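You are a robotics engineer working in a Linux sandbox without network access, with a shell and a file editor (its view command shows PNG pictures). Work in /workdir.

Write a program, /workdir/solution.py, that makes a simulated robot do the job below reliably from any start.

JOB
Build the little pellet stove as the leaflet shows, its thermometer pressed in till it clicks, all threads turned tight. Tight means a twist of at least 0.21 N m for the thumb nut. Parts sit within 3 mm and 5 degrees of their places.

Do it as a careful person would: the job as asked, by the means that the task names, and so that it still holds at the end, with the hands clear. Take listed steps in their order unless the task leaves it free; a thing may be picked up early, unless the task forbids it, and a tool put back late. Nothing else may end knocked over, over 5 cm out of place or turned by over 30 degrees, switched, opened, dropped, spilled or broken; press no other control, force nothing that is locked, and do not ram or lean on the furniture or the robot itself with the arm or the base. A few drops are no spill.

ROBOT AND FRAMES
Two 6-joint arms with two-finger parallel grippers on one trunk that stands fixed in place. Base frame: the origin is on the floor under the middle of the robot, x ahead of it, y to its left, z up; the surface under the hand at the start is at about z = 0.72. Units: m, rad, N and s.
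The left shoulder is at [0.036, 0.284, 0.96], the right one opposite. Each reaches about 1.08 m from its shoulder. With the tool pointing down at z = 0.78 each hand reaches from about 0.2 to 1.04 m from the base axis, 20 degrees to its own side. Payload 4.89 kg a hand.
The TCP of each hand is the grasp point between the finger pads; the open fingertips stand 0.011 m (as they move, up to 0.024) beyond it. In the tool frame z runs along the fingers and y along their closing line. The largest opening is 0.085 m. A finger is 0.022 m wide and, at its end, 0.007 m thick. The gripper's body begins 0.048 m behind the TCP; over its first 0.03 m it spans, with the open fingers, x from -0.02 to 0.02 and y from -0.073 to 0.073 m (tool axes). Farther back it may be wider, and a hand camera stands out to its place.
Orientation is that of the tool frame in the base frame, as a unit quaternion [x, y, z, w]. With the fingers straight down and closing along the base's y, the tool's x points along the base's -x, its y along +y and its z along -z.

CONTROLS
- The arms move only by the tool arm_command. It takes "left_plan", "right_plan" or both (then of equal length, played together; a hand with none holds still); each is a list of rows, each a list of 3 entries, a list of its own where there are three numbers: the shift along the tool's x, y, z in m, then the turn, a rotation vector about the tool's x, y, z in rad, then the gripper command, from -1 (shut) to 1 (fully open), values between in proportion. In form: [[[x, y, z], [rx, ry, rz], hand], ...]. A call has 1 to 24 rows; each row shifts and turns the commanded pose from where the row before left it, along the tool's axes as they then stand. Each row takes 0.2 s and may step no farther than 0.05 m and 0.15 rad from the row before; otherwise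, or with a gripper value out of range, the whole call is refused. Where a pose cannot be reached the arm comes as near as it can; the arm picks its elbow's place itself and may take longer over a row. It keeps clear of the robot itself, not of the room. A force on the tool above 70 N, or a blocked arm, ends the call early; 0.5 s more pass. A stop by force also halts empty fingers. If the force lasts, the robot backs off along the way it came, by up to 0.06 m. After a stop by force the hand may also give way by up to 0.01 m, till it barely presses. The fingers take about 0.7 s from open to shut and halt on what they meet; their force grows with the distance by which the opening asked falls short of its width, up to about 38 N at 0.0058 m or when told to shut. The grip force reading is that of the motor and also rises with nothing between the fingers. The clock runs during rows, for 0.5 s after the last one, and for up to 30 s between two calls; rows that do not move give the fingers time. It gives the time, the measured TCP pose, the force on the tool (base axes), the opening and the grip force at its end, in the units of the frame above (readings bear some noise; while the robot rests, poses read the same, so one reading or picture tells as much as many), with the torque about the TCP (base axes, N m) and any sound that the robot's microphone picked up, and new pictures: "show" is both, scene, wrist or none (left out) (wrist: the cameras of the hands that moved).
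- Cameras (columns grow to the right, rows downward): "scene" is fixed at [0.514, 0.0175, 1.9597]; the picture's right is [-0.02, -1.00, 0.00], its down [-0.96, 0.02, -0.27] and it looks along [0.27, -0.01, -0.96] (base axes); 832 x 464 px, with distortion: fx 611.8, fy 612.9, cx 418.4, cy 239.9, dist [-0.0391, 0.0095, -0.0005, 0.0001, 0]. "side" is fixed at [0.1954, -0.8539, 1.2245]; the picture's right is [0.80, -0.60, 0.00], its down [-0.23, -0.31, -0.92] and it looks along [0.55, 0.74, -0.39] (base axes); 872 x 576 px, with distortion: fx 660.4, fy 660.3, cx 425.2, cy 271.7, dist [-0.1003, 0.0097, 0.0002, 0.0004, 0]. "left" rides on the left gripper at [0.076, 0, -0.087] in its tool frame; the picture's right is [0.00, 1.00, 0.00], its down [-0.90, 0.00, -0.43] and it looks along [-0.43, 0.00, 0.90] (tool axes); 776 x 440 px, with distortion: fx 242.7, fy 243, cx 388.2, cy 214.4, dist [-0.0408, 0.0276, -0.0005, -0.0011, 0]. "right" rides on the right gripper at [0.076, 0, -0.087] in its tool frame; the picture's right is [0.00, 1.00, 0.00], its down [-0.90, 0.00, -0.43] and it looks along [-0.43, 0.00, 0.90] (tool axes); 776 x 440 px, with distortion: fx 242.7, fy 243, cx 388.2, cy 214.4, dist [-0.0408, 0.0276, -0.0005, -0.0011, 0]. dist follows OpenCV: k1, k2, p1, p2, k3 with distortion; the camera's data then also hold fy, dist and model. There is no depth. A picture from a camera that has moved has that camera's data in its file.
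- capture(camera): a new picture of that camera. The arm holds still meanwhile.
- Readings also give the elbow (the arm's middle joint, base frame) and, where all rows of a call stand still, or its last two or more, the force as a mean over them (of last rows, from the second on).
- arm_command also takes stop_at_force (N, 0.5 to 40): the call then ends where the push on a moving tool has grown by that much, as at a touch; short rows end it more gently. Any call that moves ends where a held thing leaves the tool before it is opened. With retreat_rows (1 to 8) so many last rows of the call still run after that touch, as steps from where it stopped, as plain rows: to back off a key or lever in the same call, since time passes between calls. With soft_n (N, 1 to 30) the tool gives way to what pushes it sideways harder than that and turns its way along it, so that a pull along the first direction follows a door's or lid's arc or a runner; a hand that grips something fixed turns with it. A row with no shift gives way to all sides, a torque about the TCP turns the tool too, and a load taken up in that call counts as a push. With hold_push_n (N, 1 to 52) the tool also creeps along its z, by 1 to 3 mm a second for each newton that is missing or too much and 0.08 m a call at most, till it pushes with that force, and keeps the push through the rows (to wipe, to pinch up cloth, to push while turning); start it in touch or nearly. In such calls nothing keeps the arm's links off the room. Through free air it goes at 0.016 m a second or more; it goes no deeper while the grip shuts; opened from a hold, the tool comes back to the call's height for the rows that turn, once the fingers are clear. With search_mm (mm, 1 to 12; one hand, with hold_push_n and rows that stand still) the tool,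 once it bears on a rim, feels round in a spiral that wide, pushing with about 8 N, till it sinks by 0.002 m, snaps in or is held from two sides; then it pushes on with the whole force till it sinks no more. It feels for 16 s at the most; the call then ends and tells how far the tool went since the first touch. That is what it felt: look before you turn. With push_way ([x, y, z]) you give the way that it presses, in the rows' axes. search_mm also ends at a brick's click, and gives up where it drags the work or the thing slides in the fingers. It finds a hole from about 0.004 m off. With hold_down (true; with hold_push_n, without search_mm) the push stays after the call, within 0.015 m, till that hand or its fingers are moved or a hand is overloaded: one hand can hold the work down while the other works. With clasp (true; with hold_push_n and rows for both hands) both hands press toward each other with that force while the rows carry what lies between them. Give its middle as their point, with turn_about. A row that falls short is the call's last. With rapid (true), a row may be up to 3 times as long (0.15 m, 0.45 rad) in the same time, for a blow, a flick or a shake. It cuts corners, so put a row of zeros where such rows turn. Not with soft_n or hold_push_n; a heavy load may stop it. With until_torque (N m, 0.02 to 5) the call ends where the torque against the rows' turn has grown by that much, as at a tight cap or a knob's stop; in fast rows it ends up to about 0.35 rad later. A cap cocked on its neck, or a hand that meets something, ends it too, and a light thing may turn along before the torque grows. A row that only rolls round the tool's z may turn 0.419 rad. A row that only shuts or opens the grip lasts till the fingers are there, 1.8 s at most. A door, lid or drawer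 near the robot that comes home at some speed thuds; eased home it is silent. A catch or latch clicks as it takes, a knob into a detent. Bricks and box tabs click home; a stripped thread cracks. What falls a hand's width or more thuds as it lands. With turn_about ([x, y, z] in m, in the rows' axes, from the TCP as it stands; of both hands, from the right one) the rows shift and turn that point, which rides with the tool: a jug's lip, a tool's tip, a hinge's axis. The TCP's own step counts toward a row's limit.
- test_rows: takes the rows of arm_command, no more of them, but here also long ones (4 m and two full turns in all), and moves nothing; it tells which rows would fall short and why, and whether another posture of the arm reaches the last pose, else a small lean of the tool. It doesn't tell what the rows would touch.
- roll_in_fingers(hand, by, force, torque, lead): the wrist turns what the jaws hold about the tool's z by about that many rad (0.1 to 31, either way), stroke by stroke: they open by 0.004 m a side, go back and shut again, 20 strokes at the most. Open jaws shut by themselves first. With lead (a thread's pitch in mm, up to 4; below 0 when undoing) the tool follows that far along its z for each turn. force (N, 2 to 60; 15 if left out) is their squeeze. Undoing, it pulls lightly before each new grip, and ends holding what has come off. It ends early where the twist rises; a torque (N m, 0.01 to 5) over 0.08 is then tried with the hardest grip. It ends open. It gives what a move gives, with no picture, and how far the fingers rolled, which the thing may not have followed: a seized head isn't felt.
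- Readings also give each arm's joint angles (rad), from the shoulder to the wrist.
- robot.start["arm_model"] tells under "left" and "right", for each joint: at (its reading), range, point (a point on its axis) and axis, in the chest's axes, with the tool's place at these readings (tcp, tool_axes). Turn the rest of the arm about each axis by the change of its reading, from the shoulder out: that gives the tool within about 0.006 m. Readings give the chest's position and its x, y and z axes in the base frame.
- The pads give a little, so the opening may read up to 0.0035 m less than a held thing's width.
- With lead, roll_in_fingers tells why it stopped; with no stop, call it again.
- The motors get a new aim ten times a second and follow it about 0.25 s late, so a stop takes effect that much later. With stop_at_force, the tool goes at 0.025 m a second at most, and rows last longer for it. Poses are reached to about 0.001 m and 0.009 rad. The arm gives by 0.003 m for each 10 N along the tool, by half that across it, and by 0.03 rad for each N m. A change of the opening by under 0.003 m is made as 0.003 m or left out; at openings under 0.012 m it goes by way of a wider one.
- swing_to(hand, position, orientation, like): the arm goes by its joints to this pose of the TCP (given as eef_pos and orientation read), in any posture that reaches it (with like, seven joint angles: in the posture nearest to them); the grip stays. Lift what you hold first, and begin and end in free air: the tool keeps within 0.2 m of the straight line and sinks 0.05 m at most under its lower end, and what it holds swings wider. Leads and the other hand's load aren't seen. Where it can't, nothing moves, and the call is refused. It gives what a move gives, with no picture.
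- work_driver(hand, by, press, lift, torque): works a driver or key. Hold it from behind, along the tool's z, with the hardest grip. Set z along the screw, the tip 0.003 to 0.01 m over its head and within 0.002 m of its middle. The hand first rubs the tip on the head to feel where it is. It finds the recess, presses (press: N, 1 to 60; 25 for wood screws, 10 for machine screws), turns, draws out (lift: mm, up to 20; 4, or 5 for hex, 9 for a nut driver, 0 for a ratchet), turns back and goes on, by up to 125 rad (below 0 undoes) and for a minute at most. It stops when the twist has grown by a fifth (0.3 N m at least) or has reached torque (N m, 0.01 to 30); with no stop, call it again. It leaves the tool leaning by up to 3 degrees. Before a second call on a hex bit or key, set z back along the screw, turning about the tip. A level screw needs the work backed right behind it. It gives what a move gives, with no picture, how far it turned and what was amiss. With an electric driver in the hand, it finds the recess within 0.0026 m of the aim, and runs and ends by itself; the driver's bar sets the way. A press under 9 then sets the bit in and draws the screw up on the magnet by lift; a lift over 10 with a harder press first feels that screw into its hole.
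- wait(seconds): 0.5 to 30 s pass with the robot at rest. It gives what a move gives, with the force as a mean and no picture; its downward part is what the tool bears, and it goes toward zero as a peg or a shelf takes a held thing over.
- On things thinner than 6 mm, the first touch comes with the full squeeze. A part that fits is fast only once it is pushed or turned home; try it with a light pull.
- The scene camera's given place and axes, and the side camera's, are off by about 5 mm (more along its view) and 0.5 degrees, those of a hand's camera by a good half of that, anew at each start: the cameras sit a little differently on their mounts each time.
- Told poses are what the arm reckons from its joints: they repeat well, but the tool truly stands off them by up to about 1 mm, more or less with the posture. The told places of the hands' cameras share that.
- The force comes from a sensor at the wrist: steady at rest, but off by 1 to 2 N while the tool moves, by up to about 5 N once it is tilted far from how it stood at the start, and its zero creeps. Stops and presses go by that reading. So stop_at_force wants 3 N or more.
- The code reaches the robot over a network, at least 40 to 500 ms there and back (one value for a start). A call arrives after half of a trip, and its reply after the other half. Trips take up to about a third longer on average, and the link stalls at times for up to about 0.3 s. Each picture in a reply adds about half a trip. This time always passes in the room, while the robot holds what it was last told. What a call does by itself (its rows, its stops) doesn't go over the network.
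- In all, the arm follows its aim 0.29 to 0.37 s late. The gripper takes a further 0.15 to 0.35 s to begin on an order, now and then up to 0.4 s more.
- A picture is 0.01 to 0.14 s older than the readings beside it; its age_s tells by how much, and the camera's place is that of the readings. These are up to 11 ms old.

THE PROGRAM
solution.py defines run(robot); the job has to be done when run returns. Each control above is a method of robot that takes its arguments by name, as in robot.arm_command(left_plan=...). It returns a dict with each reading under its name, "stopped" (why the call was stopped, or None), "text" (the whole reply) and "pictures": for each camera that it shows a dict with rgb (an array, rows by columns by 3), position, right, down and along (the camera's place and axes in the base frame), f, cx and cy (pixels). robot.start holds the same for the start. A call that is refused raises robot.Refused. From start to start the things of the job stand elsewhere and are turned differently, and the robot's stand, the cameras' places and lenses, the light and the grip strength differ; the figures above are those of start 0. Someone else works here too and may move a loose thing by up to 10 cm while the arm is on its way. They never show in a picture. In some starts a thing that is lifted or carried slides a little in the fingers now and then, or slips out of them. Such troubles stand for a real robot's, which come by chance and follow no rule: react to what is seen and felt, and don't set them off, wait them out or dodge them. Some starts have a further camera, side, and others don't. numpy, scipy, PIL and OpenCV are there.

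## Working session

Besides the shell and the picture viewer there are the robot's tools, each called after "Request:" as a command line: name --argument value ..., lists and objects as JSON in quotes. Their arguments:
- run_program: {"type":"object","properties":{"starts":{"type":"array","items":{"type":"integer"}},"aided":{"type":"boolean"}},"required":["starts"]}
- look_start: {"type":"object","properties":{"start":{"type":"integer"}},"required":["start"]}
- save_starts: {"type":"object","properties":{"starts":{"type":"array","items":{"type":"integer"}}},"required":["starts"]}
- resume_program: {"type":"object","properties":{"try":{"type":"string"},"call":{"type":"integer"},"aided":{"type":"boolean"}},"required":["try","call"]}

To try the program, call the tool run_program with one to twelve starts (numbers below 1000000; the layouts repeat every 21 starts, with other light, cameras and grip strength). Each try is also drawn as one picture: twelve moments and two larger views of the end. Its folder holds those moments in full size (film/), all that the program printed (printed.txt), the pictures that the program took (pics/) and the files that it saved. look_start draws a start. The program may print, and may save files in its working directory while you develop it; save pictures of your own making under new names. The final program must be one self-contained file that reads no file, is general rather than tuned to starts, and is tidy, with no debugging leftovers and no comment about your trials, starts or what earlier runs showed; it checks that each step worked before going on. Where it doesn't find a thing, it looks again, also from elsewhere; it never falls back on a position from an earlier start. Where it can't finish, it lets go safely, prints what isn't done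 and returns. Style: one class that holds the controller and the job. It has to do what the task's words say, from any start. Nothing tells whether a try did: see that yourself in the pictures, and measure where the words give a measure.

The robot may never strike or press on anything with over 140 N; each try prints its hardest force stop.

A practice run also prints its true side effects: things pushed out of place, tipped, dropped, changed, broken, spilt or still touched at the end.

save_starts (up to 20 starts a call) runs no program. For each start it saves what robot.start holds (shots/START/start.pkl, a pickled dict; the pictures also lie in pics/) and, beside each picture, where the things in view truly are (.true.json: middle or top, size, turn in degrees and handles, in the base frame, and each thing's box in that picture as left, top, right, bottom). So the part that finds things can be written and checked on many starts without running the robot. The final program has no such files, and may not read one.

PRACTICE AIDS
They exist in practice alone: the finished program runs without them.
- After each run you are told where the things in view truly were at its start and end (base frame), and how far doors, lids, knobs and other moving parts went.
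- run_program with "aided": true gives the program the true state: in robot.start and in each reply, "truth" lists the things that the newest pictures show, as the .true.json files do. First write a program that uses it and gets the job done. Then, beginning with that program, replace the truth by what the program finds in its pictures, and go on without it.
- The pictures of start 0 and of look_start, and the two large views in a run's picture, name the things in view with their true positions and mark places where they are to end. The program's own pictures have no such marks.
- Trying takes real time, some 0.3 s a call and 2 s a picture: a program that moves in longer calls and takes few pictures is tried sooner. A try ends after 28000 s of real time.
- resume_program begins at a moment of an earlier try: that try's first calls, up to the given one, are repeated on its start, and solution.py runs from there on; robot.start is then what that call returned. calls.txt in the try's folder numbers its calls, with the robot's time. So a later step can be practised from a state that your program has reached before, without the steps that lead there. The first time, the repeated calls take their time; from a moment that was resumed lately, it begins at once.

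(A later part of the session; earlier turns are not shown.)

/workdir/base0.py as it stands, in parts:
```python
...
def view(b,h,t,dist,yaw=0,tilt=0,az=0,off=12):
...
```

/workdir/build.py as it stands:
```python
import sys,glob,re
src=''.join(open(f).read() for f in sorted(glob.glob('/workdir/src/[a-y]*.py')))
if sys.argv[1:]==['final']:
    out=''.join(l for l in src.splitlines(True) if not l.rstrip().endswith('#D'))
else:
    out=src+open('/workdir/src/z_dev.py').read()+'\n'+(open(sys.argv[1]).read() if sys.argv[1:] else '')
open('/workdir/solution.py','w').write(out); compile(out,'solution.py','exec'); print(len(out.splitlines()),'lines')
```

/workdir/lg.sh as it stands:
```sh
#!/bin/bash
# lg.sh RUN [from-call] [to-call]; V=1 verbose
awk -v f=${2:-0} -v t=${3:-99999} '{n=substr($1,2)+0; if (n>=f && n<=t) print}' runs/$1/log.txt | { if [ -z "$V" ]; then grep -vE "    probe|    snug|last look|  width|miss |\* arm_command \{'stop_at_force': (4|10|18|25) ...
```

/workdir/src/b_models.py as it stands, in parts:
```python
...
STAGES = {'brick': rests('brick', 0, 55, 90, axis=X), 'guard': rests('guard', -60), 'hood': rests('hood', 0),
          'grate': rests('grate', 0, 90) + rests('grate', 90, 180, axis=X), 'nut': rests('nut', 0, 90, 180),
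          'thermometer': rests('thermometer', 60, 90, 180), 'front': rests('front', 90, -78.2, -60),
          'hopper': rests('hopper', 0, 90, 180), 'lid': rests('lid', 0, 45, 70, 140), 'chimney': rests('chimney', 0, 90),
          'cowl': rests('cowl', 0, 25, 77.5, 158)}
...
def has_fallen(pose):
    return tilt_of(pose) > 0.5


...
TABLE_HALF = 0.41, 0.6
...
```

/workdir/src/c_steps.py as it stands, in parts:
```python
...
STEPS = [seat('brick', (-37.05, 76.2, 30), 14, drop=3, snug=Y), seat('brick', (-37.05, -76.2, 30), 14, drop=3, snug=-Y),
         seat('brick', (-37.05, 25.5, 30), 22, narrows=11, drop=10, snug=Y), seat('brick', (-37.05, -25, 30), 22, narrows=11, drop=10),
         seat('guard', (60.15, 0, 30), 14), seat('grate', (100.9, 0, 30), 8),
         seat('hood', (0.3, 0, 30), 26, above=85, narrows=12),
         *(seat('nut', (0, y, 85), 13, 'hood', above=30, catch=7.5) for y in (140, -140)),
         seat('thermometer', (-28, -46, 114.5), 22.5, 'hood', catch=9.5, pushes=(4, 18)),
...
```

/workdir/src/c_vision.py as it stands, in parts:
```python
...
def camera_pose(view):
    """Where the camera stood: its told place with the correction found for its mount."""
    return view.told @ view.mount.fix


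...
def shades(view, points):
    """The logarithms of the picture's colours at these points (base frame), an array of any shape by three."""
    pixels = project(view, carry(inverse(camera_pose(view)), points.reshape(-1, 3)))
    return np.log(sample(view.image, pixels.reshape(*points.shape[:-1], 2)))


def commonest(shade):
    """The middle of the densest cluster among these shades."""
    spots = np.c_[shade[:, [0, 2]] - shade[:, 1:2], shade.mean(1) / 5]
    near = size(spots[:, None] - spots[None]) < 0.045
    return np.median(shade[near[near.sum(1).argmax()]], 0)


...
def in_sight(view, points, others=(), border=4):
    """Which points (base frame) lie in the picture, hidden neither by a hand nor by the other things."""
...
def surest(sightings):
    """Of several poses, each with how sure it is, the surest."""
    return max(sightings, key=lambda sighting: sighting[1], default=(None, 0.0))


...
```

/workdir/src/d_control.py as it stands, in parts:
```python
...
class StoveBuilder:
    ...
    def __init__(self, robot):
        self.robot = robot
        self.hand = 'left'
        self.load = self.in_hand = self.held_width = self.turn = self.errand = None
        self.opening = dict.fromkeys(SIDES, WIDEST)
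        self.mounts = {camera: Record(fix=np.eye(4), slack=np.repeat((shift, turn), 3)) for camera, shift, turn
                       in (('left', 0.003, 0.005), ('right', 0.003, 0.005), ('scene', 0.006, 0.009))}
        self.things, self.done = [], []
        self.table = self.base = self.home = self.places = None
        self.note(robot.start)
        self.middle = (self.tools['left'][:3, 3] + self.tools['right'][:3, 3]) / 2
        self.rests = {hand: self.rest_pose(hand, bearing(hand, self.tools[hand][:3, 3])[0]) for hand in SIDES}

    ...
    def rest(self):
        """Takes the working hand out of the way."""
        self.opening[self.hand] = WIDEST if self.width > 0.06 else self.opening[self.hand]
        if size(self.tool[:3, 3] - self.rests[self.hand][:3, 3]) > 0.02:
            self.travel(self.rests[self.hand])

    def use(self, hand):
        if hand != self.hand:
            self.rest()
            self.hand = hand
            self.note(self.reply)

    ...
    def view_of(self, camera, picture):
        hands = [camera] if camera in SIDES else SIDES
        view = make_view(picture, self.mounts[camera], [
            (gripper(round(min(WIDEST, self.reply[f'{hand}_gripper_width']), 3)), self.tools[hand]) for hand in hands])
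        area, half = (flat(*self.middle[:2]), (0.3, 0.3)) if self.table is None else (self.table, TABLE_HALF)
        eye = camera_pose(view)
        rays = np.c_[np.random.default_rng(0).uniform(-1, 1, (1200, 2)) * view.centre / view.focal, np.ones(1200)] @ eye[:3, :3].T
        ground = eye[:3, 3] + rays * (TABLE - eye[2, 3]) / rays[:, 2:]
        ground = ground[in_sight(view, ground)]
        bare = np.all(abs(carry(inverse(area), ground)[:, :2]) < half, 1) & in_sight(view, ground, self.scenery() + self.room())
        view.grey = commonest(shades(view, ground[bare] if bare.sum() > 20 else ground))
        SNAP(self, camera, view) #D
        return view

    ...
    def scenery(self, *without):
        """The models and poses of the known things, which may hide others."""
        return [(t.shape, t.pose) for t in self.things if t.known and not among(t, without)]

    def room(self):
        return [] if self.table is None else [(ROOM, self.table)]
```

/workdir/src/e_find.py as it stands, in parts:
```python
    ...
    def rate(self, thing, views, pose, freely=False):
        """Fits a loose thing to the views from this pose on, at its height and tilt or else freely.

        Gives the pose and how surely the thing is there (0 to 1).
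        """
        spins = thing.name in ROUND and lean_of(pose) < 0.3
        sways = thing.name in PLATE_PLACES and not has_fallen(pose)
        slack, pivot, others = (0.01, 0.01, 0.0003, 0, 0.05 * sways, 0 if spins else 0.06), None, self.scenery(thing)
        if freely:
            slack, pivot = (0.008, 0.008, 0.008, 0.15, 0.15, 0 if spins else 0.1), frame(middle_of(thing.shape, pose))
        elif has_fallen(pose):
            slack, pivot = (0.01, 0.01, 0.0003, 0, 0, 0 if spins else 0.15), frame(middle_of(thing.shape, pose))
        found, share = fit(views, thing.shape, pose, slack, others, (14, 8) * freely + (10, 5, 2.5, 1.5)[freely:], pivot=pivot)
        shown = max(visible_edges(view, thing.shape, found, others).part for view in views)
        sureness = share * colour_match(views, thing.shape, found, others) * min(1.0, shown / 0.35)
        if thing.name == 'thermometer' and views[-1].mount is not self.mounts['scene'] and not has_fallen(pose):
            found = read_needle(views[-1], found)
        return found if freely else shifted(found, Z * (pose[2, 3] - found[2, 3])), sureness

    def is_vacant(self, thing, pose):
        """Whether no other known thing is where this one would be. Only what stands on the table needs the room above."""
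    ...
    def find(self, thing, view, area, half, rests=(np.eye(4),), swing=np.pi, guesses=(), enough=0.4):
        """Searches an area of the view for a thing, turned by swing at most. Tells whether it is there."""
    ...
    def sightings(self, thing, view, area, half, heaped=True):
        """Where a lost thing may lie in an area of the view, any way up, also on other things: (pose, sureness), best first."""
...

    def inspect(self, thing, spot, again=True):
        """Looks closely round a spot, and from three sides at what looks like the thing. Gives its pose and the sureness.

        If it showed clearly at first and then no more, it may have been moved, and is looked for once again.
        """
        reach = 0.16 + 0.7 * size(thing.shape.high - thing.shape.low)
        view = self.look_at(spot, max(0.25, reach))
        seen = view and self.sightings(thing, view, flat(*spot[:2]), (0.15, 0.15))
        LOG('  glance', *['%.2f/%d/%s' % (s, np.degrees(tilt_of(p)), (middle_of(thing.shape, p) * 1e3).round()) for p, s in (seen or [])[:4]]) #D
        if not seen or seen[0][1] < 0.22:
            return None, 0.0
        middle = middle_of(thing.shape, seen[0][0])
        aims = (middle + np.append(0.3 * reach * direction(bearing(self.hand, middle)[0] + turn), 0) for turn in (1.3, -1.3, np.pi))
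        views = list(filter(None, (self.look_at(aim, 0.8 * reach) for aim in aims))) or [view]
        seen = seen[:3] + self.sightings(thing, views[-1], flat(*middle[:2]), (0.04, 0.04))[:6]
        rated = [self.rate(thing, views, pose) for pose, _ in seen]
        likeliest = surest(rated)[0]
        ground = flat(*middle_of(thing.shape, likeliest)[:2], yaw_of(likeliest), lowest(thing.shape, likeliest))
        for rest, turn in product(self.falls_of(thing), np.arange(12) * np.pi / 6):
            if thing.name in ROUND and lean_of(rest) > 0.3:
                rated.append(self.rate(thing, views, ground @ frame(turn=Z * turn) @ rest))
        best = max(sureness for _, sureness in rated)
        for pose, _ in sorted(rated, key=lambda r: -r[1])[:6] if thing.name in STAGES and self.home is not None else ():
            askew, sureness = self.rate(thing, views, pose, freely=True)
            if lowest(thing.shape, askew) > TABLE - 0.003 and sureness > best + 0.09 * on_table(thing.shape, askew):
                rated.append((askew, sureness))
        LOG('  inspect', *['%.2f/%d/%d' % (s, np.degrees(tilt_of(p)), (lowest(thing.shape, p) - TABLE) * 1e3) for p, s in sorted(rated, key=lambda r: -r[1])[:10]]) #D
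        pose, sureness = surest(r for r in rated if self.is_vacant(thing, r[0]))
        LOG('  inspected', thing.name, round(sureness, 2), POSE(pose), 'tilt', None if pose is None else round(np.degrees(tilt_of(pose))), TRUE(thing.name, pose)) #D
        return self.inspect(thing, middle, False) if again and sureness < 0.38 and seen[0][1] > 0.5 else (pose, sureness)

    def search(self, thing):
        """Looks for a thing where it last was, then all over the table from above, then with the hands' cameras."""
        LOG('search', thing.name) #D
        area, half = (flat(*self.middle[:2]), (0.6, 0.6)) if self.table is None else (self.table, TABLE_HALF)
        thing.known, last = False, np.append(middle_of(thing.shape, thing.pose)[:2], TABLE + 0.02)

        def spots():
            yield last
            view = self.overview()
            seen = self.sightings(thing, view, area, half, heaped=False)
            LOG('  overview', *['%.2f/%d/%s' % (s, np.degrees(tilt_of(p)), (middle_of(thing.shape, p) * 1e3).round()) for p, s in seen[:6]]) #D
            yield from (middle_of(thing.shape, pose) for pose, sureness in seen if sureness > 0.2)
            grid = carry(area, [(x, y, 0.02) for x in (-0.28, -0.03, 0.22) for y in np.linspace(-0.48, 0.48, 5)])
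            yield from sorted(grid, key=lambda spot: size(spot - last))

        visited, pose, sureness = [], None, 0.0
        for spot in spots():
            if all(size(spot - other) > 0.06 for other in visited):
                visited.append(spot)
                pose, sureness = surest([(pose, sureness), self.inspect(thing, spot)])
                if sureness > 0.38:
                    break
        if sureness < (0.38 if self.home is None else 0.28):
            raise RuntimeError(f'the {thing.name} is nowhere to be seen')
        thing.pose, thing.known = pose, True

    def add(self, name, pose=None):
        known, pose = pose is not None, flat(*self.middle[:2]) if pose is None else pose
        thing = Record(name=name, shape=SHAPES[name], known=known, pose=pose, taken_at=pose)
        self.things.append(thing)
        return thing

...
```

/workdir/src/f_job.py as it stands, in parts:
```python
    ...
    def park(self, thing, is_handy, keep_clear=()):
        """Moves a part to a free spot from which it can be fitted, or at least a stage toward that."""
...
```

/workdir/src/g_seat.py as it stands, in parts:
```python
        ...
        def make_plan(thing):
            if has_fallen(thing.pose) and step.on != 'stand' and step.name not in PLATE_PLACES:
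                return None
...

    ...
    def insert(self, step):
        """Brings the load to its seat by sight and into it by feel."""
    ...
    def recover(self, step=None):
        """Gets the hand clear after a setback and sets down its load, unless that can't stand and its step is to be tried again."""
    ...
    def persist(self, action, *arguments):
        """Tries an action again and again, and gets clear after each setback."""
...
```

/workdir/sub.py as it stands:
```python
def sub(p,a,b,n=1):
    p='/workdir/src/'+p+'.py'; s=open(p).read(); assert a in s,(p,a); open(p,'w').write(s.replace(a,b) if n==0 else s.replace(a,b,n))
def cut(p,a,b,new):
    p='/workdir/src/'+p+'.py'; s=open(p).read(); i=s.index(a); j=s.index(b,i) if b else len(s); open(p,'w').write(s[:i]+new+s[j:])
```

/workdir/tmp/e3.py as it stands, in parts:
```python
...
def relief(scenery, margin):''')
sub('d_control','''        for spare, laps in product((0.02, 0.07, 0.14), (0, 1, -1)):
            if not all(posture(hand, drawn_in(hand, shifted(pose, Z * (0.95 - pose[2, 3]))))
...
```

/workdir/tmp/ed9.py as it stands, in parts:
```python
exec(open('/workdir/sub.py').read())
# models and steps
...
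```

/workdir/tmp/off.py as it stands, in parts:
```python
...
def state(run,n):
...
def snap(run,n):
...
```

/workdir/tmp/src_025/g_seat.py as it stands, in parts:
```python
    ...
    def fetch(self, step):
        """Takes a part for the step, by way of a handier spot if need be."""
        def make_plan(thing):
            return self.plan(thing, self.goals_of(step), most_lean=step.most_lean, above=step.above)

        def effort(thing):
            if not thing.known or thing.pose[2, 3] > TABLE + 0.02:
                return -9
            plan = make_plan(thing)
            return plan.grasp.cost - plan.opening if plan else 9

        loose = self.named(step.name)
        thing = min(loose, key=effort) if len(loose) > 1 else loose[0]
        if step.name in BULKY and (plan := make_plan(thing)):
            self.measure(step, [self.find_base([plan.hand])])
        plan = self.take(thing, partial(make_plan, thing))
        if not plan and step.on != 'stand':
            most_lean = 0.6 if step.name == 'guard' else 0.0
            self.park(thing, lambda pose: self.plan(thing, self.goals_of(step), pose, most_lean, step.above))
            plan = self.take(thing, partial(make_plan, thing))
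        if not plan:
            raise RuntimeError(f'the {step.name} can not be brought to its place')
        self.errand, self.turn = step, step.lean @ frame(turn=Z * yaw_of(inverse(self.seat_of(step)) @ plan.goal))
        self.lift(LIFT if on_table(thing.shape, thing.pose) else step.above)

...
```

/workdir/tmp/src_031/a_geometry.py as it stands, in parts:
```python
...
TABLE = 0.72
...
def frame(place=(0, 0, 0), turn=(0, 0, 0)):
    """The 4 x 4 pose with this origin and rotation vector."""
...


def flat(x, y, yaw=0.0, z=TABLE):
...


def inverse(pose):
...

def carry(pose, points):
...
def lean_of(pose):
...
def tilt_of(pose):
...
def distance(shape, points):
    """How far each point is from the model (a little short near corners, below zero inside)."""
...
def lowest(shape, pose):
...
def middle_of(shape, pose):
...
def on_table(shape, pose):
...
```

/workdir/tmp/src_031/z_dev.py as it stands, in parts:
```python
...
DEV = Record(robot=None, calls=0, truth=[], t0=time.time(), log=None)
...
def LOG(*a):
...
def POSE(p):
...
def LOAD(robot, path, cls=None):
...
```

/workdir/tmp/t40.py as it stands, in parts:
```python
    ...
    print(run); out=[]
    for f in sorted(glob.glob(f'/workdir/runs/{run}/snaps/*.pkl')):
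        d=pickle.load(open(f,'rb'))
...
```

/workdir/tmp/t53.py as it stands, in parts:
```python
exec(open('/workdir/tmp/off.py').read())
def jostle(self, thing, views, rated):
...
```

```bash
cd /workdir; cp -r src src_bak_044; cat > tmp/e1.py <<'EOF'
exec(open('/workdir/sub.py').read())
sub('d_control',"""        self.middle = (self.tools['left'][:3, 3] + self.tools['right'][:3, 3]) / 2
""","""        eye, along = (np.array(robot.start['pictures']['scene'][key]) for key in ('position', 'along'))
        self.middle = eye + along * (TABLE - eye[2]) / along[2]
""")
sub('d_control',"""        area, half = (flat(*self.middle[:2]), (0.3, 0.3)) if self.table is None else (self.table, TABLE_HALF)
        eye = camera_pose(view)
        rays = np.c_[np.random.default_rng(0).uniform(-1, 1, (1200, 2)) * view.centre / view.focal, np.ones(1200)] @ eye[:3, :3].T
        ground = eye[:3, 3] + rays * (TABLE - eye[2, 3]) / rays[:, 2:]
        ground = ground[in_sight(view, ground)]
        bare = np.all(abs(carry(inverse(area), ground)[:, :2]) < half, 1) & in_sight(view, ground, self.scenery() + self.room())
        view.grey = commonest(shades(view, ground[bare] if bare.sum() > 20 else ground))
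""","""        eye, scatter = camera_pose(view), np.random.default_rng(0).uniform(-1, 1, (1200, 2))
        rays = np.insert(scatter * view.centre / view.focal, 2, 1, 1) @ eye[:3, :3].T
        ground = eye[:3, 3] + rays * (TABLE - eye[2, 3]) / rays[:, 2:]
        if self.table is None:
            bare = self.middle + np.insert(scatter * 0.3, 2, 0, 1)
        else:
            bare = ground[np.all(abs(carry(inverse(self.table), ground)[:, :2]) < TABLE_HALF, 1)]
        bare = bare[in_sight(view, bare, self.scenery() + self.room())]
        view.grey = commonest(shades(view, bare if len(bare) > 20 else ground[in_sight(view, ground)]))
""")
sub('e_find',"""        if thing.name == 'thermometer' and views[-1].mount is not self.mounts['scene'] and not has_fallen(pose):
""","""        for shape, place in others + self.room() if freely else ():
            sunk = distance(shape, carry(inverse(place) @ found, thing.shape.points[::3])) < -0.004
            sureness *= max(0.0, 1 - 4 * sunk.mean())
        if thing.name == 'thermometer' and views[-1].mount is not self.mounts['scene'] and not has_fallen(pose):
""")
sub('e_find',"""    def inspect(self, thing, spot, again=True):
""","""    def askew_sightings(self, thing, views, seen, rounds):
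        \"\"\"A part that was dropped may lean on others. Gives such poses near the sightings that fit clearly better.\"\"\"
        random, pool, best = np.random.default_rng(0), list(seen), surest(seen)[1]
        spread = (0.006, 0.006, 0.012), (0.3, 0.08, 0.08) if thing.name == 'brick' else (0.15, 0.15, 0.15)
        for count, tries in rounds if thing.name in STAGES and self.home is not None else ():
            for (pose, _), k in product(sorted(pool, key=lambda r: -r[1])[:count], range(tries)):
                middle, (shift, turn) = middle_of(thing.shape, pose), random.normal(size=(2, 3)) * spread * (k > 0)
                pose = frame(middle + shift, pose[:3, :3] @ turn) @ frame(-middle) @ pose
                pose, sureness = self.rate(thing, views, self.rate(thing, views, pose, freely=True)[0], freely=True)
                if lowest(thing.shape, pose) > TABLE - 0.003 and self.is_vacant(thing, pose):
                    pool.append((pose, sureness))
        return [(pose, sureness) for pose, sureness in pool[len(seen):] if sureness > best + 0.09 * on_table(thing.shape, pose)]

    def inspect(self, thing, spot, again=True):
""")
sub('e_find',"""        middle = middle_of(thing.shape, seen[0][0])
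        aims =""","""        if seen[0][1] < 0.55:
            seen = [surest(seen + self.askew_sightings(thing, [view], seen, ((8, 6), (5, 6), (3, 6))))] + seen
            LOG('  askew', *['%.2f/%d/%s' % (s, np.degrees(tilt_of(p)), (middle_of(thing.shape, p) * 1e3).round()) for p, s in seen[:1]]) #D
        middle = middle_of(thing.shape, seen[0][0])
        aims =""")
sub('e_find',"seen = seen[:3] + self.sightings","seen = seen[:4] + self.sightings")
sub('e_find',"""        best = max(sureness for _, sureness in rated)
        for pose, _ in sorted(rated, key=lambda r: -r[1])[:6] if thing.name in STAGES and self.home is not None else ():
            askew, sureness = self.rate(thing, views, pose, freely=True)
            if lowest(thing.shape, askew) > TABLE - 0.003 and sureness > best + 0.09 * on_table(thing.shape, askew):
                rated.append((askew, sureness))
""","""        rated += self.askew_sightings(thing, views, rated, [(6, 1)])
""")
sub('e_find',"""                if sureness > 0.38:
                    break
""","""                if sureness > 0.5 or (sureness > 0.38 and on_table(thing.shape, pose)):
                    break
""")
sub('f_job',"""        if not plan:
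            raise RuntimeError(f'the {thing.name} is out of reach')
""","""        if not plan:
            thing.known = not has_fallen(thing.pose)
            raise RuntimeError(f'the {thing.name} is out of reach')
""")
EOF
python3 tmp/e1.py; grep -n "def has_fallen" -A4 src/*.py; grep -n "def on_table" -A4 src/*.py; grep -n "def distance" -A12 src/a_geometry.py; cat src/z_dev.py tmp/z3.py; grep -n "def fetch" -A28 src/g_seat.py
```

```text
src/b_models.py:92:def has_fallen(pose):
src/b_models.py-93-    return tilt_of(pose) > 0.5
src/b_models.py-94-
src/b_models.py-95-
src/b_models.py-96-# The table's top, and what stands round it: the house wall and its door frame, the railing, the leaflet, the next table.
src/a_geometry.py:204:def on_table(shape, pose):
src/a_geometry.py-205-    return min(lowest(shape, pose), pose[2, 3]) < TABLE + 0.003
src/a_geometry.py-206-
src/a_geometry.py-207-
src/a_geometry.py-208-def footprint(shape, poses, margin):
184:def distance(shape, points):
185-    """How far each point is from the model (a little short near corners, below zero inside)."""
186-    gaps = [np.full(len(points), np.inf)]
187-    if len(shape.planes):
188-        gaps.append((shape.planes[..., :3] @ points.T - shape.planes[..., 3:]).max(1).min(0))
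189-    for s in shape.tubes:
190-        radial = size(points[:, :2] - s.at)
191-        gaps.append(np.max([radial - s.radius, s.bore - radial if s.bore else radial - s.radius,
192-                            s.zs[0] - points[:, 2], points[:, 2] - s.zs[1]], 0))
193-    return np.min(gaps, 0)
194-
195-
196-def lowest(shape, pose):


import pickle, time, os, json
np.set_printoptions(precision=3, suppress=True, linewidth=200)
DEV = Record(robot=None, calls=0, truth=[], t0=time.time(), log=None)
NAMES = {'fire brick': 'brick', 'flame guard': 'guard', 'stove front': 'front', 'fire grate': 'grate', 'stove hood': 'hood', 'chimney pipe': 'chimney', 'rain cowl': 'cowl', 'pellet hopper': 'hopper', 'hopper lid': 'lid', 'thumb nut': 'nut', 'stove thermometer': 'thermometer', 'thermometer block': 'stand'}
def LOG(*a):
    if DEV.log is None: DEV.log = open('log.txt', 'a', buffering=1)
    print(f'[{DEV.calls}]', *a, file=DEV.log)
def POSE(p):
    return '-' if p is None else '(%.1f %.1f %.1f | %.2f %.2f %.2f)' % (*(p[:3, 3] * 1e3), *np.degrees(turn_of(p)))
def TRUE(name, pose):
    c = [t for t in DEV.truth if NAMES.get(t['name']) == name]
    if not c or pose is None: return ''
    sh = SHAPES[name]; mid = carry(pose, (sh.low + sh.high) / 2 + Z * 0.005 * (name == 'cowl'))
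    t = min(c, key=lambda t: size(mid - t['centre']))
    return 'err %s tilt %s yaw %s' % (((mid - t['centre']) * 1e3).round(1), t['tilt'], t['yaw'])
class Counting:
    def __init__(s, r): s.r = r; s.Refused = r.Refused; s.start = r.start; DEV.truth = r.start.get('truth', [])
    def __getattr__(s, n):
        f = getattr(s.r, n)
        def g(**k):
            DEV.calls += 1; out = f(**k); DEV.truth = out.get('truth') or DEV.truth
            if n != 'capture' and (out.get('stopped') or 'sound' in out.get('text', '').lower() or n != 'arm_command'):
                LOG('   *', n, {a: b for a, b in k.items() if 'plan' not in a}, out.get('stopped'), [l for l in out['text'].splitlines() if not l.startswith(('left_', 'right_', 'chest', 'time'))][:4])
            return out
        return g
def SNAP(b, camera, view):
    os.makedirs('snaps', exist_ok=True); name = f'snaps/{DEV.calls:04d}'
    cv2.imwrite(name + '.png', (view.image - 12)[..., ::-1].clip(0, 255).astype('u1'))
    pickle.dump(dict(view={k: v for k, v in vars(view).items() if k not in ('image', 'hands')}, camera=camera, hand=b.hand, tools=b.tools, width=b.width, done=len(b.done), in_hand=b.in_hand,
                     things=[(t.name, t.pose, t.known, t is b.load) for t in b.things], truth=DEV.truth, table=b.table), open(name + '.pkl', 'wb'))
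def SAVE(b, tag):
    d = {k: v for k, v in b.__dict__.items() if k not in ('robot', 'reply', 'survey', 'draw_near')}
    pickle.dump((DEV.calls, d), open(f'state_{DEV.calls}.pkl', 'wb')); LOG('== checkpoint', tag, 't', b.reply['time'], 'real', round(time.time() - DEV.t0))
def LOAD(robot, path, cls=None):
    b = (cls or StoveBuilder)(Counting(robot)); DEV.calls, d = pickle.load(open(path, 'rb')); b.__dict__.update(d); b.note(robot.start)
    for t in b.things: t.shape = SHAPES[t.name]; t.taken_at = getattr(t, 'taken_at', t.pose)
    if b.home is not None: b.survey = lambda: None
    if b.done: b.draw_near = lambda: None
    b.done = STEPS[:len(b.done)]
    if b.base: b.base.shape = model(BASE + [moved(s, st.place[:3, 3]) for st in b.done for s in SHAPES[st.name].solids], 5)
    return b
def run(robot):
    b = LOAD(robot, '/workdir/runs/036_start243/state_175.pkl')
    b.recover()
    b.persist(b.install, STEPS[4])
    b.persist(b.install, STEPS[5])
    b.persist(b.push_back)
    b.nudge_guard(1, -0.004)
    b.persist(b.right_guard)
    b.persist(b.install, STEPS[6])
    LOG('tilts', [(t['name'], t['tilt']) for t in DEV.truth if t['tilt']])
43:    def fetch(self, step):
44-        """Takes a part for the step, by way of a handier spot if need be. One that has dropped into its seat is left there."""
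45-        def errand(pose):
46-            return FALLEN_FRONT if step.name == 'front' and has_fallen(pose) else step
47-
48-        def make_plan(thing):
49-            if has_fallen(thing.pose) and step.on != 'stand' and step.name not in PLATE_PLACES:
50-                return None
51-            return self.plan(thing, self.goals_of(errand(thing.pose)), most_lean=step.most_lean, above=step.above)
52-
53-        def effort(thing):
54-            if not thing.known or thing.pose[2, 3] > TABLE + 0.02 or has_fallen(thing.pose):
55-                return -9
56-            plan = make_plan(thing)
57-            return plan.grasp.cost + 3 * lean_of(plan.grasp.pose) - plan.opening if plan else 9
58-
59-        def is_handy(pose):
60-            most_lean = 0.9 if has_fallen(pose) and step.name in ('front', 'thermometer') else HANDY_LEAN
61-            plan_at = partial(self.plan, thing, self.goals_of(errand(pose)), most_lean=min(step.most_lean, most_lean), above=step.above)
62-            return plan_at(pose) and plan_at(shifted(pose, X * 0.008))
63-
64-        loose = self.named(step.name)
65-        thing = min(loose, key=effort) if len(loose) > 1 else loose[0]
66-        for _ in range(6):
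67-            if lost := not thing.known:
68-                self.search(thing)
69-            shift, angle = self.misfit(step, thing.pose)
70-            if (lost or step.name == 'nut') and size(shift[:2]) < 0.003 and shift[2] < step.short - step.drop + 0.003 and angle < 0.07:
71-                return thing
```

```bash
cd /workdir; cat > tmp/t54.py <<'EOF'
exec(open('/workdir/tmp/off.py').read())
import glob
def regrey(b,v):
    eye, scatter = camera_pose(v), np.random.default_rng(0).uniform(-1, 1, (1200, 2))
    bare = b.middle + np.insert(scatter * 0.3, 2, 0, 1)
    bare = bare[in_sight(v, bare)]
    old=v.grey; v.grey=commonest(shades(v,bare)); return old,len(bare)
for run in sorted(glob.glob('/workdir/runs/044_*'))[::-1][:int(sys.argv[1])]:
    run=run.split('/')[-1]
    n=int(sorted(glob.glob(f'/workdir/runs/{run}/snaps/*.pkl'))[0][-8:-4])
    b,v=snap(run,n); e=v.told[:3,3]; a=v.told[:3,2]; b.middle=mid=e+a*(TABLE-e[2])/a[2]
    b.things=[]; b.base=b.add('base')
    old,k=regrey(b,v)
    out=[]
    LOG=lambda *a: out.append(a)
    print(run,k,np.exp(old).round(),np.exp(v.grey).round(),b.find(b.base,v,flat(*b.middle[:2]),(.6,.6)),out[0][0],out[0][2])
    if '267' in run:
        for n in (11,13,15,17):
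            b,v=snap(run,n); b.middle=mid; old,k=regrey(b,v); print('   ',n,k,np.exp(old).round(),np.exp(v.grey).round())
EOF
./py tmp/t54.py 12; cat > tmp/z3.py <<'EOF'
def run(robot):
    b = LOAD(robot, '/workdir/runs/044_start262/state_154.pkl')
    b.recover()
    b.persist(b.install, STEPS[3])
    LOG('tilts', [(t['name'], t['tilt']) for t in DEV.truth if t['tilt']])
EOF
python3 build.py tmp/z3.py
```

```text
044_start271 1200 [130. 132. 138.] [118. 118. 124.] True   find base 0.56 of (892.5 145.7 720.0 | 0.00 0.00 0.46)
044_start267 1200 [98. 91. 74.] [106. 115. 124.] True   find base 0.55 of (950.9 128.7 720.0 | 0.00 0.00 -0.35)
    11 904 [133. 139. 150.] [128. 133. 143.]
    13 536 [78. 81. 89.] [127. 130. 140.]
    15 622 [75. 78. 86.] [73. 76. 84.]
    17 945 [130. 137. 147.] [125. 130. 141.]
044_start264 1196 [102. 114. 126.] [103. 113. 125.] True   find base 0.64 of (576.7 -600.2 720.0 | 0.00 0.00 -45.07)
044_start262 1200 [119. 128. 142.] [111. 118. 132.] True   find base 0.61 of (880.4 23.1 720.0 | 0.00 0.00 0.06)
044_start261 1200 [155. 159. 172.] [146. 150. 162.] True   find base 0.64 of (837.4 34.0 720.0 | 0.00 0.00 0.56)
044_start260 1200 [125. 129. 137.] [122. 126. 136.] True   find base 0.46 of (945.9 129.4 720.0 | 0.00 0.00 -1.25)
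044_start259 1200 [149. 154. 153.] [138. 141. 142.] True   find base 0.62 of (827.2 -20.5 720.0 | 0.00 0.00 0.40)
044_start258 1200 [148. 155. 167.] [144. 152. 163.] True   find base 0.58 of (902.3 27.0 720.0 | 0.00 0.00 0.11)
044_start257 1200 [117. 123. 134.] [112. 117. 127.] True   find base 0.62 of (832.5 129.1 720.0 | 0.00 0.00 -0.29)
044_start255 1200 [123. 129. 140.] [122. 128. 139.] True   find base 0.63 of (882.1 33.8 720.0 | 0.00 0.00 0.37)
044_start253 1200 [145. 151. 169.] [126. 129. 143.] True   find base 0.50 of (930.1 139.2 720.0 | 0.00 0.00 -0.08)
044_start252 1200 [112. 123. 138.] [ 99. 108. 121.] True   find base 0.56 of (900.5 24.4 720.0 | 0.00 0.00 -0.25)
2271 lines
```

```bash
cd /workdir; python3 - <<'EOF'
exec(open('/workdir/sub.py').read())
sub('e_find',"if sureness < (0.38 if self.home is None else 0.28):","if sureness < (0.38 if self.home is None and thing is not self.base else 0.28):")
EOF
python3 build.py tmp/z3.py
```

```text
2271 lines
```

Request:
resume_program --try "044_start262" --call 154 --aided true

```text
start 262: the program crashed; ended at 355 s after 0 calls; force stops 0; side effects: none; picture: runs/045_start262/film.png
truly, at the start (base frame, m): fire brick middle [0.803, -0.233, 0.731], turned -89.0 degrees; fire brick middle [0.667, -0.444, 0.731], turned -172.0 degrees; fire brick middle [0.812, -0.311, 0.731], turned -87.0 degrees; fire brick middle [0.821, -0.42, 0.731], turned -88.0 degrees; flame guard middle [0.977, -0.255, 0.752], turned -107.0 degrees; stove front middle [1.028, -0.27, 0.775], turned -107.0 degrees; fire grate middle [0.799, -0.536, 0.738], turned -40.0 degrees; stove hood middle [1.043, 0.384, 0.786], turned -95.0 degrees; chimney pipe middle [0.715, 0.525, 0.77], turned 16.0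 degrees; rain cowl middle [0.822, 0.575, 0.742], turned -70.0 degrees; pellet hopper middle [0.596, 0.082, 0.748], turned 57.0 degrees; hopper lid middle [0.782, 0.316, 0.734], turned 110.0 degrees; thumb nut middle [0.592, 0.249, 0.727], turned -134.0 degrees; thumb nut middle [0.809, 0.501, 0.727], turned -154.0 degrees; stove thermometer middle [0.666, -0.021, 0.738], turned -7.0 degrees; thermometer block middle [0.757, 0.2, 0.736], turned -90.0 degrees
truly, at the end (base frame, m): fire brick middle [0.824, 0.095, 0.761], turned 90.0 degrees; fire brick middle [0.825, 0.045, 0.761], turned -90.0 degrees; fire brick middle [0.828, -0.094, 0.774], turned -75.0 degrees; fire brick middle [0.825, -0.055, 0.761], turned -90.0 degrees; flame guard middle [0.977, -0.255, 0.752], turned -107.0 degrees; stove front middle [1.027, -0.27, 0.775], turned -107.0 degrees; fire grate middle [0.799, -0.536, 0.738], turned -40.0 degrees; stove hood middle [1.043, 0.384, 0.786], turned -95.0 degrees; chimney pipe middle [0.715, 0.525, 0.77], turned 16.0 degrees; rain cowl middle [0.822, 0.575, 0.742], turned -70.0 degrees; pellet hopper middle [0.596, 0.082, 0.748], turned 57.0 degrees; hopper lid middle [0.782, 0.316, 0.734], turned 110.0 degrees; thumb nut middle [0.592, 0.249, 0.727], turned -134.0 degrees; thumb nut middle [0.809, 0.501, 0.727], turned -154.0 degrees; stove thermometer middle [0.666, -0.021, 0.738], turned -7.0 degrees; stove base middle [0.86, 0.018, 0.769], turned -90.0 degrees
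Traceback (most recent call last):
  File "solution.py", line 2268, in run
    b = LOAD(robot, '/workdir/runs/044_start262/state_154.pkl')
  File "solution.py", line 2259, in LOAD
    b = (cls or StoveBuilder)(Counting(robot)); DEV.calls, d = pickle.load(open(path, 'rb')); b.__dict__.update(d); b.note(robot.start)
  File "solution.py", line 932, in __init__
    eye, along = (np.array(robot.start['pictures']['scene'][key]) for key in ('position', 'along'))
    ^^^^^^^^^^
  File "solution.py", line 932, in <genexpr>
    eye, along = (np.array(robot.start['pictures']['scene'][key]) for key in ('position', 'along'))
                           ~~~~~~~~~~~~~~~~~~~~~~~^^^^^^^^^
KeyError: 'scene'
```

```bash
cd /workdir; python3 - <<'EOF'
exec(open('/workdir/sub.py').read())
sub('d_control',"""        eye, along = (np.array(robot.start['pictures']['scene'][key]) for key in ('position', 'along'))
        self.middle = eye + along * (TABLE - eye[2]) / along[2]
""","")
sub('d_control',"self.table = self.base = self.home = self.places = None","self.middle = self.table = self.base = self.home = self.places = None")
sub('d_control',"""        self.rest()
        return self.view_of('scene', self.robot.capture(camera='scene')['pictures']['scene'])
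""","""        \"\"\"A picture from above. Till the table has been found, its middle is taken to be where that camera looks.\"\"\"
        self.rest()
        picture = self.robot.capture(camera='scene')['pictures']['scene']
        eye, along = np.array([picture['position'], picture['along']])
        self.middle = eye + along * (TABLE - eye[2]) / along[2]
        return self.view_of('scene', picture)
""")
EOF
python3 build.py tmp/z3.py
```

```text
2273 lines
```

Request:
resume_program --try "044_start262" --call 154 --aided true

```text
start 262: the program ran to its end; ended at 398 s after 14 calls; force stops 0; side effects: none; picture: runs/046_start262/film.png
truly, at the start (base frame, m): fire brick middle [0.803, -0.233, 0.731], turned -89.0 degrees; fire brick middle [0.667, -0.444, 0.731], turned -172.0 degrees; fire brick middle [0.812, -0.311, 0.731], turned -87.0 degrees; fire brick middle [0.821, -0.42, 0.731], turned -88.0 degrees; flame guard middle [0.977, -0.255, 0.752], turned -107.0 degrees; stove front middle [1.028, -0.27, 0.775], turned -107.0 degrees; fire grate middle [0.799, -0.536, 0.738], turned -40.0 degrees; stove hood middle [1.043, 0.384, 0.786], turned -95.0 degrees; chimney pipe middle [0.715, 0.525, 0.77], turned 16.0 degrees; rain cowl middle [0.822, 0.575, 0.742], turned -70.0 degrees; pellet hopper middle [0.596, 0.082, 0.748], turned 57.0 degrees; hopper lid middle [0.782, 0.316, 0.734], turned 110.0 degrees; thumb nut middle [0.592, 0.249, 0.727], turned -134.0 degrees; thumb nut middle [0.809, 0.501, 0.727], turned -154.0 degrees; stove thermometer middle [0.666, -0.021, 0.738], turned -7.0 degrees; thermometer block middle [0.757, 0.2, 0.736], turned -90.0 degrees
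truly, at the end (base frame, m): fire brick middle [0.824, 0.095, 0.761], turned 90.0 degrees; fire brick middle [0.825, 0.045, 0.761], turned -90.0 degrees; fire brick middle [0.826, -0.008, 0.761], turned -90.0 degrees; fire brick middle [0.825, -0.059, 0.761], turned -90.0 degrees; flame guard middle [0.977, -0.255, 0.752], turned -107.0 degrees; stove front middle [1.027, -0.27, 0.775], turned -107.0 degrees; fire grate middle [0.799, -0.536, 0.738], turned -40.0 degrees; stove hood middle [1.043, 0.384, 0.786], turned -95.0 degrees; chimney pipe middle [0.715, 0.525, 0.77], turned 16.0 degrees; rain cowl middle [0.822, 0.575, 0.742], turned -70.0 degrees; pellet hopper middle [0.596, 0.082, 0.748], turned 57.0 degrees; hopper lid middle [0.782, 0.316, 0.734], turned 110.0 degrees; thumb nut middle [0.592, 0.249, 0.727], turned -134.0 degrees; thumb nut middle [0.809, 0.501, 0.727], turned -154.0 degrees; stove thermometer middle [0.666, -0.021, 0.738], turned -7.0 degrees; stove base middle [0.86, 0.018, 0.769], turned -90.0 degrees
```

```bash
cd /workdir; V=1 W=230 ./lg.sh 046_start262; ls runs/046_start262/snaps; tail -20 runs/046_start262/calls.txt | cut -c1-200
```

```text
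[155] search brick
[157]   glance 0.61/0/[825.  -8. 761.] 0.49/25/[817. -56. 785.] 0.47/90/[825.   5. 745.] 0.46/0/[826. -10. 764.]
[165]   inspect 0.77/3/27 0.76/3/27 0.76/3/27 0.56/0/30 0.54/0/30 0.46/90/0 0.44/90/0 0.44/90/0 0.36/0/32 0.24/90/54
[165]   inspected brick 0.77 (825.2 -9.9 749.7 | -3.32 -0.20 0.20) tilt 3 err [-0.8 -1.2 -0.3] yaw -90.0
[168]   parent base 0.59 (0.0 -0.1 0.0 | 0.02)
[168]   seat brick 0.76 0.96 [ 0.6   -1.235 -1.641] 2.1 err [-0.3 -0.8 -1.6] yaw -90.0
[168] tilts [('flame guard', 3), ('stove front', 4)]
0157.pkl
0157.png
0160.pkl
0160.png
0163.pkl
0163.png
0165.pkl
0165.png
0166.pkl
0166.png
0168.pkl
0168.png
149 341.8 s arm_command
150 344.7 s arm_command
151 345.7 s arm_command
152 349.0 s arm_command
153 351.9 s arm_command
154 355.9 s arm_command
155 357.5 s arm_command
156 359.2 s arm_command
157 360.2 s arm_command
158 368.6 s arm_command
159 372.7 s arm_command
160 373.8 s arm_command
161 378.0 s arm_command
162 381.9 s arm_command
163 383.0 s arm_command
164 384.6 s arm_command
165 385.6 s arm_command
166 392.8 s arm_command
167 396.2 s arm_command
168 397.4 s arm_command
```

View /workdir/runs/046_start262/film.png

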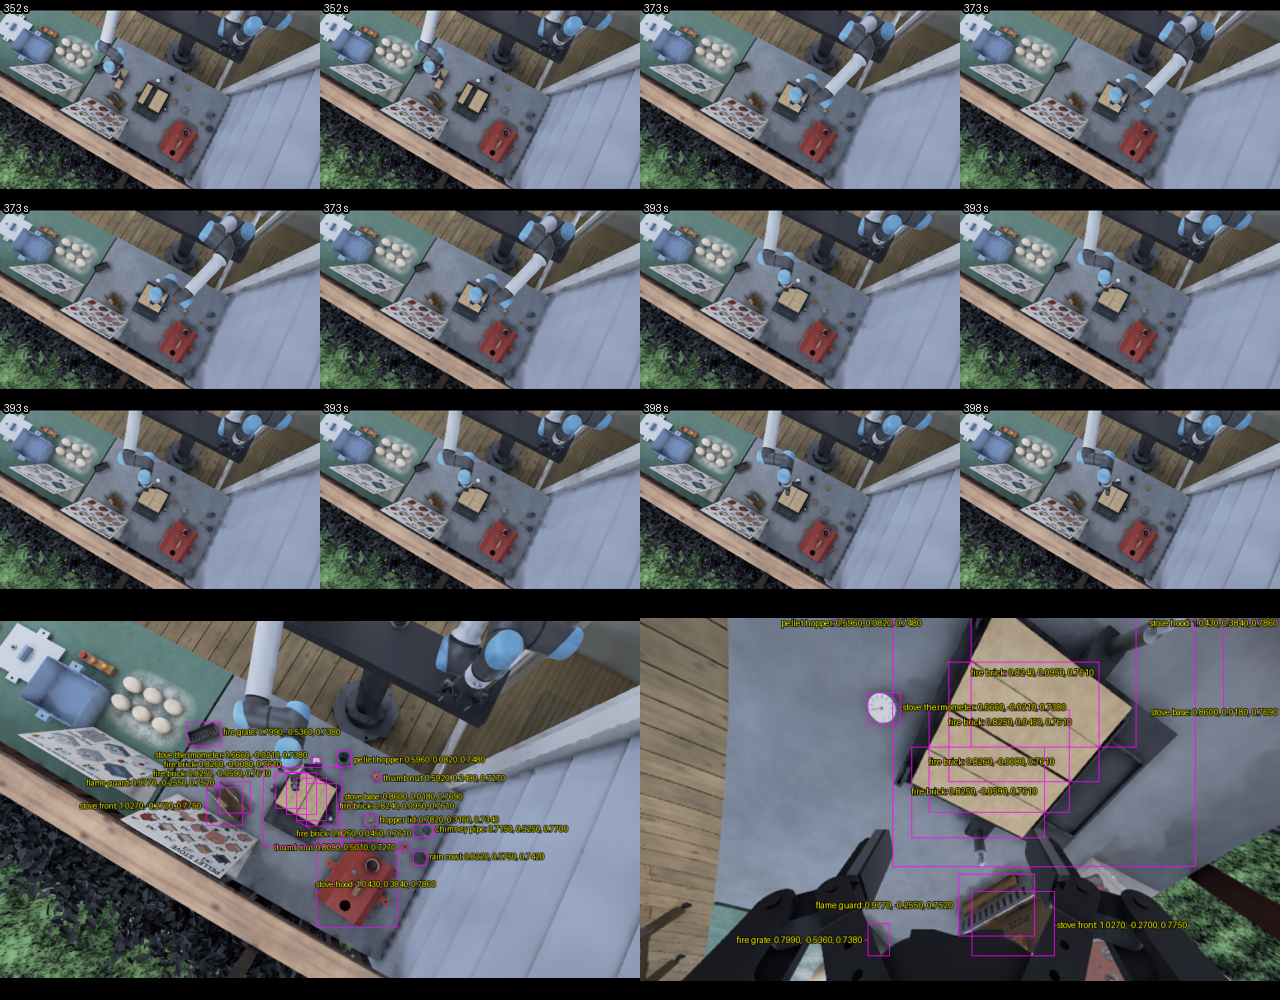

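```bash
cd /workdir; cat > tmp/t55.py <<'EOF'
exec(open('/workdir/tmp/off.py').read())
b0,v=snap('044_start262',157)
b=state('044_start262',154); b.mounts=b0.mounts
th=[t for t in b.things if t.name=='brick' and not t.known][0]
seen=b.sightings(th,v,flat(.82,-.05),(.15,.15))
t0=time.time()
p,s=surest(seen+b.askew_sightings(th,[v],seen,((8,6),(5,6),(3,6))))
print(time.time()-t0,s,np.degrees(tilt_of(p)),middle_of(th.shape,p))
views=[snap('044_start262',n)[1] for n in (157,160,163,165)]
r=[b.rate(th,views,p)]; print(r[0][1]); r+=b.askew_sightings(th,views,r,[(6,1)]); p,s=surest(r); print(s,middle_of(th.shape,p))
th.pose,th.known=p,True
def take(thing,make_plan):
    plan=make_plan(); print('plan',thing.name,plan and (plan.hand,plan.grasp.width,plan.opening,np.degrees(lean_of(thing.pose@plan.grasp.pose)),POSE(plan.goal))); raise SystemExit
b.take=take
t0=time.time()
b.park(th,partial(b.is_handy,th))
EOF
timeout 200 ./py tmp/t55.py
```

```text
12.84732460975647 0.6931507798929143 125.13476977577567 [ 0.828 -0.096  0.771]
0.6218091073593267
0.6218091073593267 [ 0.828 -0.096  0.771]
plan brick None
```

```bash
cd /workdir; python3 build.py final; grep -nE "LOG|DEV|SNAP|SAVE|TRUE\(|POSE\(|#D|pickle|open\(" solution.py; python3 -m pyflakes solution.py 2>&1 | head; head -30 solution.py; awk 'length>135' solution.py | wc -l; grep -n "#" solution.py | grep -v "# ---" | cut -c1-170
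```

```text
2178 lines
python3.13: No module named pyflakes
"""Builds the little pellet stove: finds the parts by fitting solid models to pictures, then seats them by feel."""
from functools import cache, partial
from itertools import islice, product
from types import SimpleNamespace as Record

import cv2
import numpy as np
from scipy.spatial.transform import Rotation

X, Y, Z = np.eye(3)
MM = 0.001
TABLE = 0.72


# ---------------------------------------------------------------- frames

def frame(place=(0, 0, 0), turn=(0, 0, 0)):
    """The 4 x 4 pose with this origin and rotation vector."""
    pose = np.eye(4)
    pose[:3, :3] = cv2.Rodrigues(np.array(turn, float))[0]
    pose[:3, 3] = place
    return pose


def flat(x, y, yaw=0.0, z=TABLE):
    return frame((x, y, z), Z * yaw)


def inverse(pose):
    return np.linalg.inv(pose)
4
240:# For each paint its redness, blueness and brightness against the table's (as logarithms), then their spreads.
312:# How the parts may come to lie when they fall; plates may also lean on something.
318:# How they are set down, the best first. Where a part can't stay so, it tips over the right way.
324:GUARD_PROP = frame((-0.098, 0, 0.055), Y * -1.5)  # on the bricks and the front's posts, its top edge juts out
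331:# The table's top, and what stands round it: the house wall and its door frame, the railing, the leaflet, the next table.
571:FALLEN_FRONT = seat('front', (-141.2, 0, 30), 26, drop=14)  # held by its top edge, which comes level with the hood's top
574:BULKY = 'hood', 'front'  # in the hand, these hide the stove from its camera
575:PUSH_FITS = {'thermometer': 0.0, 'chimney': 0.036}  # with the opening at which the fingertips bear on their tops
577:STRAY, SWING = 0.042, 0.33  # so far the base may stay out of its place, and turned
588:FOOTING = 0.13  # the lever with which the friction of its feet resists turning
914:FAST, CARRYING, NEAR, FEELING, CREEPING = 0.045, 0.03, 0.012, 0.003, 0.001  # lengths of a row
916:SENSOR_BACK = 0.14  # about a point so far behind the TCP the moment reads with the least noise
1462:                shifts = (0, 0.012, -0.012, 0.024, -0.024) if thing.name == 'guard' else (0,)  # its slots look like its ends
1812:        if step.on == 'base':  # the edges of its thin walls are easily taken for each other
```

```bash
cd /workdir; grep -n "def grasps" -B22 -A50 src/c_*.py | cut -c1-190 | sed -e 's/^src\/c_[a-z]*.py.//' ; cat >> tmp/t55.py <<'EOF'
EOF
sed -i 's/^th.pose,th.known=p,True/if len(sys.argv)>1: p=p@frame((0,0,.022),X*np.pi)\nth.pose,th.known=p,True/' tmp/t55.py; timeout 200 ./py tmp/t55.py flip
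```

```text
168-    'lid': all_round(20, 19, 6),
169-    'chimney': all_round(85, 46, 12),
170-    'cowl': all_round(30, 54, 7)}
171-SKEWS = 12, -12, 19, -19, 26, -26, 33, -33
172-FALLEN_HOLDS = {
173-    'brick': mirrored(lambda s: [hold((0, s * 17, 11), Z, 22, 6, up=s * Y, leans=(0, 30))]),
174-    'guard': [*(hold((0, y, 26), Z, 52, 1.1, cost=abs(y) / 400, up=X, leans=(0, 0), room=0.2) for y in (0, -35, 35, -70, 70)),
175-              *(hold((0, y, 46), X, 3, 6, cost=abs(y) / 400, leans=(0, 15), skews=SKEWS) for y in (0, -40, 40))],
176-    'grate': mirrored(lambda s: [hold((0, s * 42, 18), X, 55.4, 6, cost=0.3, leans=(0, 180)),
177-                                 hold((0, s * 42, 17.7), Z, 35.4, 6, cost=0.4, up=s * Y, leans=(30, 90))]),
178-    'nut': all_round(9.5, 28, 7, leans=(75, 105)) + all_round(1, 28, 6, leans=(120, 150)) + all_round(5, 28, 6, leans=(165, 180)),
179-    'thermometer': all_round(31, 34, 7, leans=(65, 105)) + all_round(22, 34, 8, leans=(120, 180)),
180-    'front': [hold((-14.5, 0, 84), Y, 49, 11, up=-X, leans=(0, 45)),
181-              *(hold((0, y, 94), X, 3, 6, leans=(0, 30), skews=SKEWS) for y in (-40, 40))],
182-    'hopper': all_round(34, 56, 9, leans=(75, 105)) + all_round(22, 56, 9, leans=(120, 180)),
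183-    'lid': all_round(9.4, 55.6, 6, leans=(60, 180)),
184-    'chimney': all_round(50, 46, 9, leans=(60, 120), cost=0.1),
185-    'cowl': all_round(30, 54, 7, leans=(65, 105)) + all_round(-1, 36.8, 6, leans=(110, 180))}
186-STEEPEST = 1.08
187-
188-
189-@cache
190:def grasps(name, fallen):
191-    """The grasps of a part, each with the tool's pose in the part's frame as the fingers go in and once they have shut."""
192-    found = []
193-    for way, flip in product(HOLDS[name] + FALLEN_HOLDS.get(name, []) * fallen, (0, np.pi)):
194-        for lean in way.leans:
195-            pads = way.pose @ frame(turn=Z * flip) @ frame(turn=Y * lean) @ DOWN
196-            reach = frame(Z * (way.beyond - fingertip(way.width)))
197-            fingers = gripper(way.width + 0.005).points
198-            for back, up in sorted(product(np.arange(0, way.beyond, MM), np.arange(7) * MM), key=lambda s: s[0] + 0.9 * s[1]):
199-                clear = shifted(pads, way.pose[:3, 2] * up) @ frame(Z * -back)
200-                points = carry(clear @ reach, fingers)
201-                if points[:, 2].min() > way.floor and distance(SHAPES[name], points).min() > 0.001:
202-                    found += [Record(pose=clear @ frame(turn=X * skew) @ reach, held=clear @ reach, width=way.width,
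203-                                     skew=abs(skew), room=way.room, cost=way.cost + 3.5 * abs(skew)) for skew in way.skews]
204-                    break
205-    return found
206-
207-
12.46445631980896 0.6931507798929143 125.13476977577567 [ 0.828 -0.096  0.771]
0.6218091073593267
0.6218091073593267 [ 0.828 -0.096  0.771]
plan brick ('right', 0.05, np.float64(0.060000000000000005), np.float64(64.50038666382613), '(647.8 -212.9 720.0 | -0.00 -0.00 -170.21)')
```

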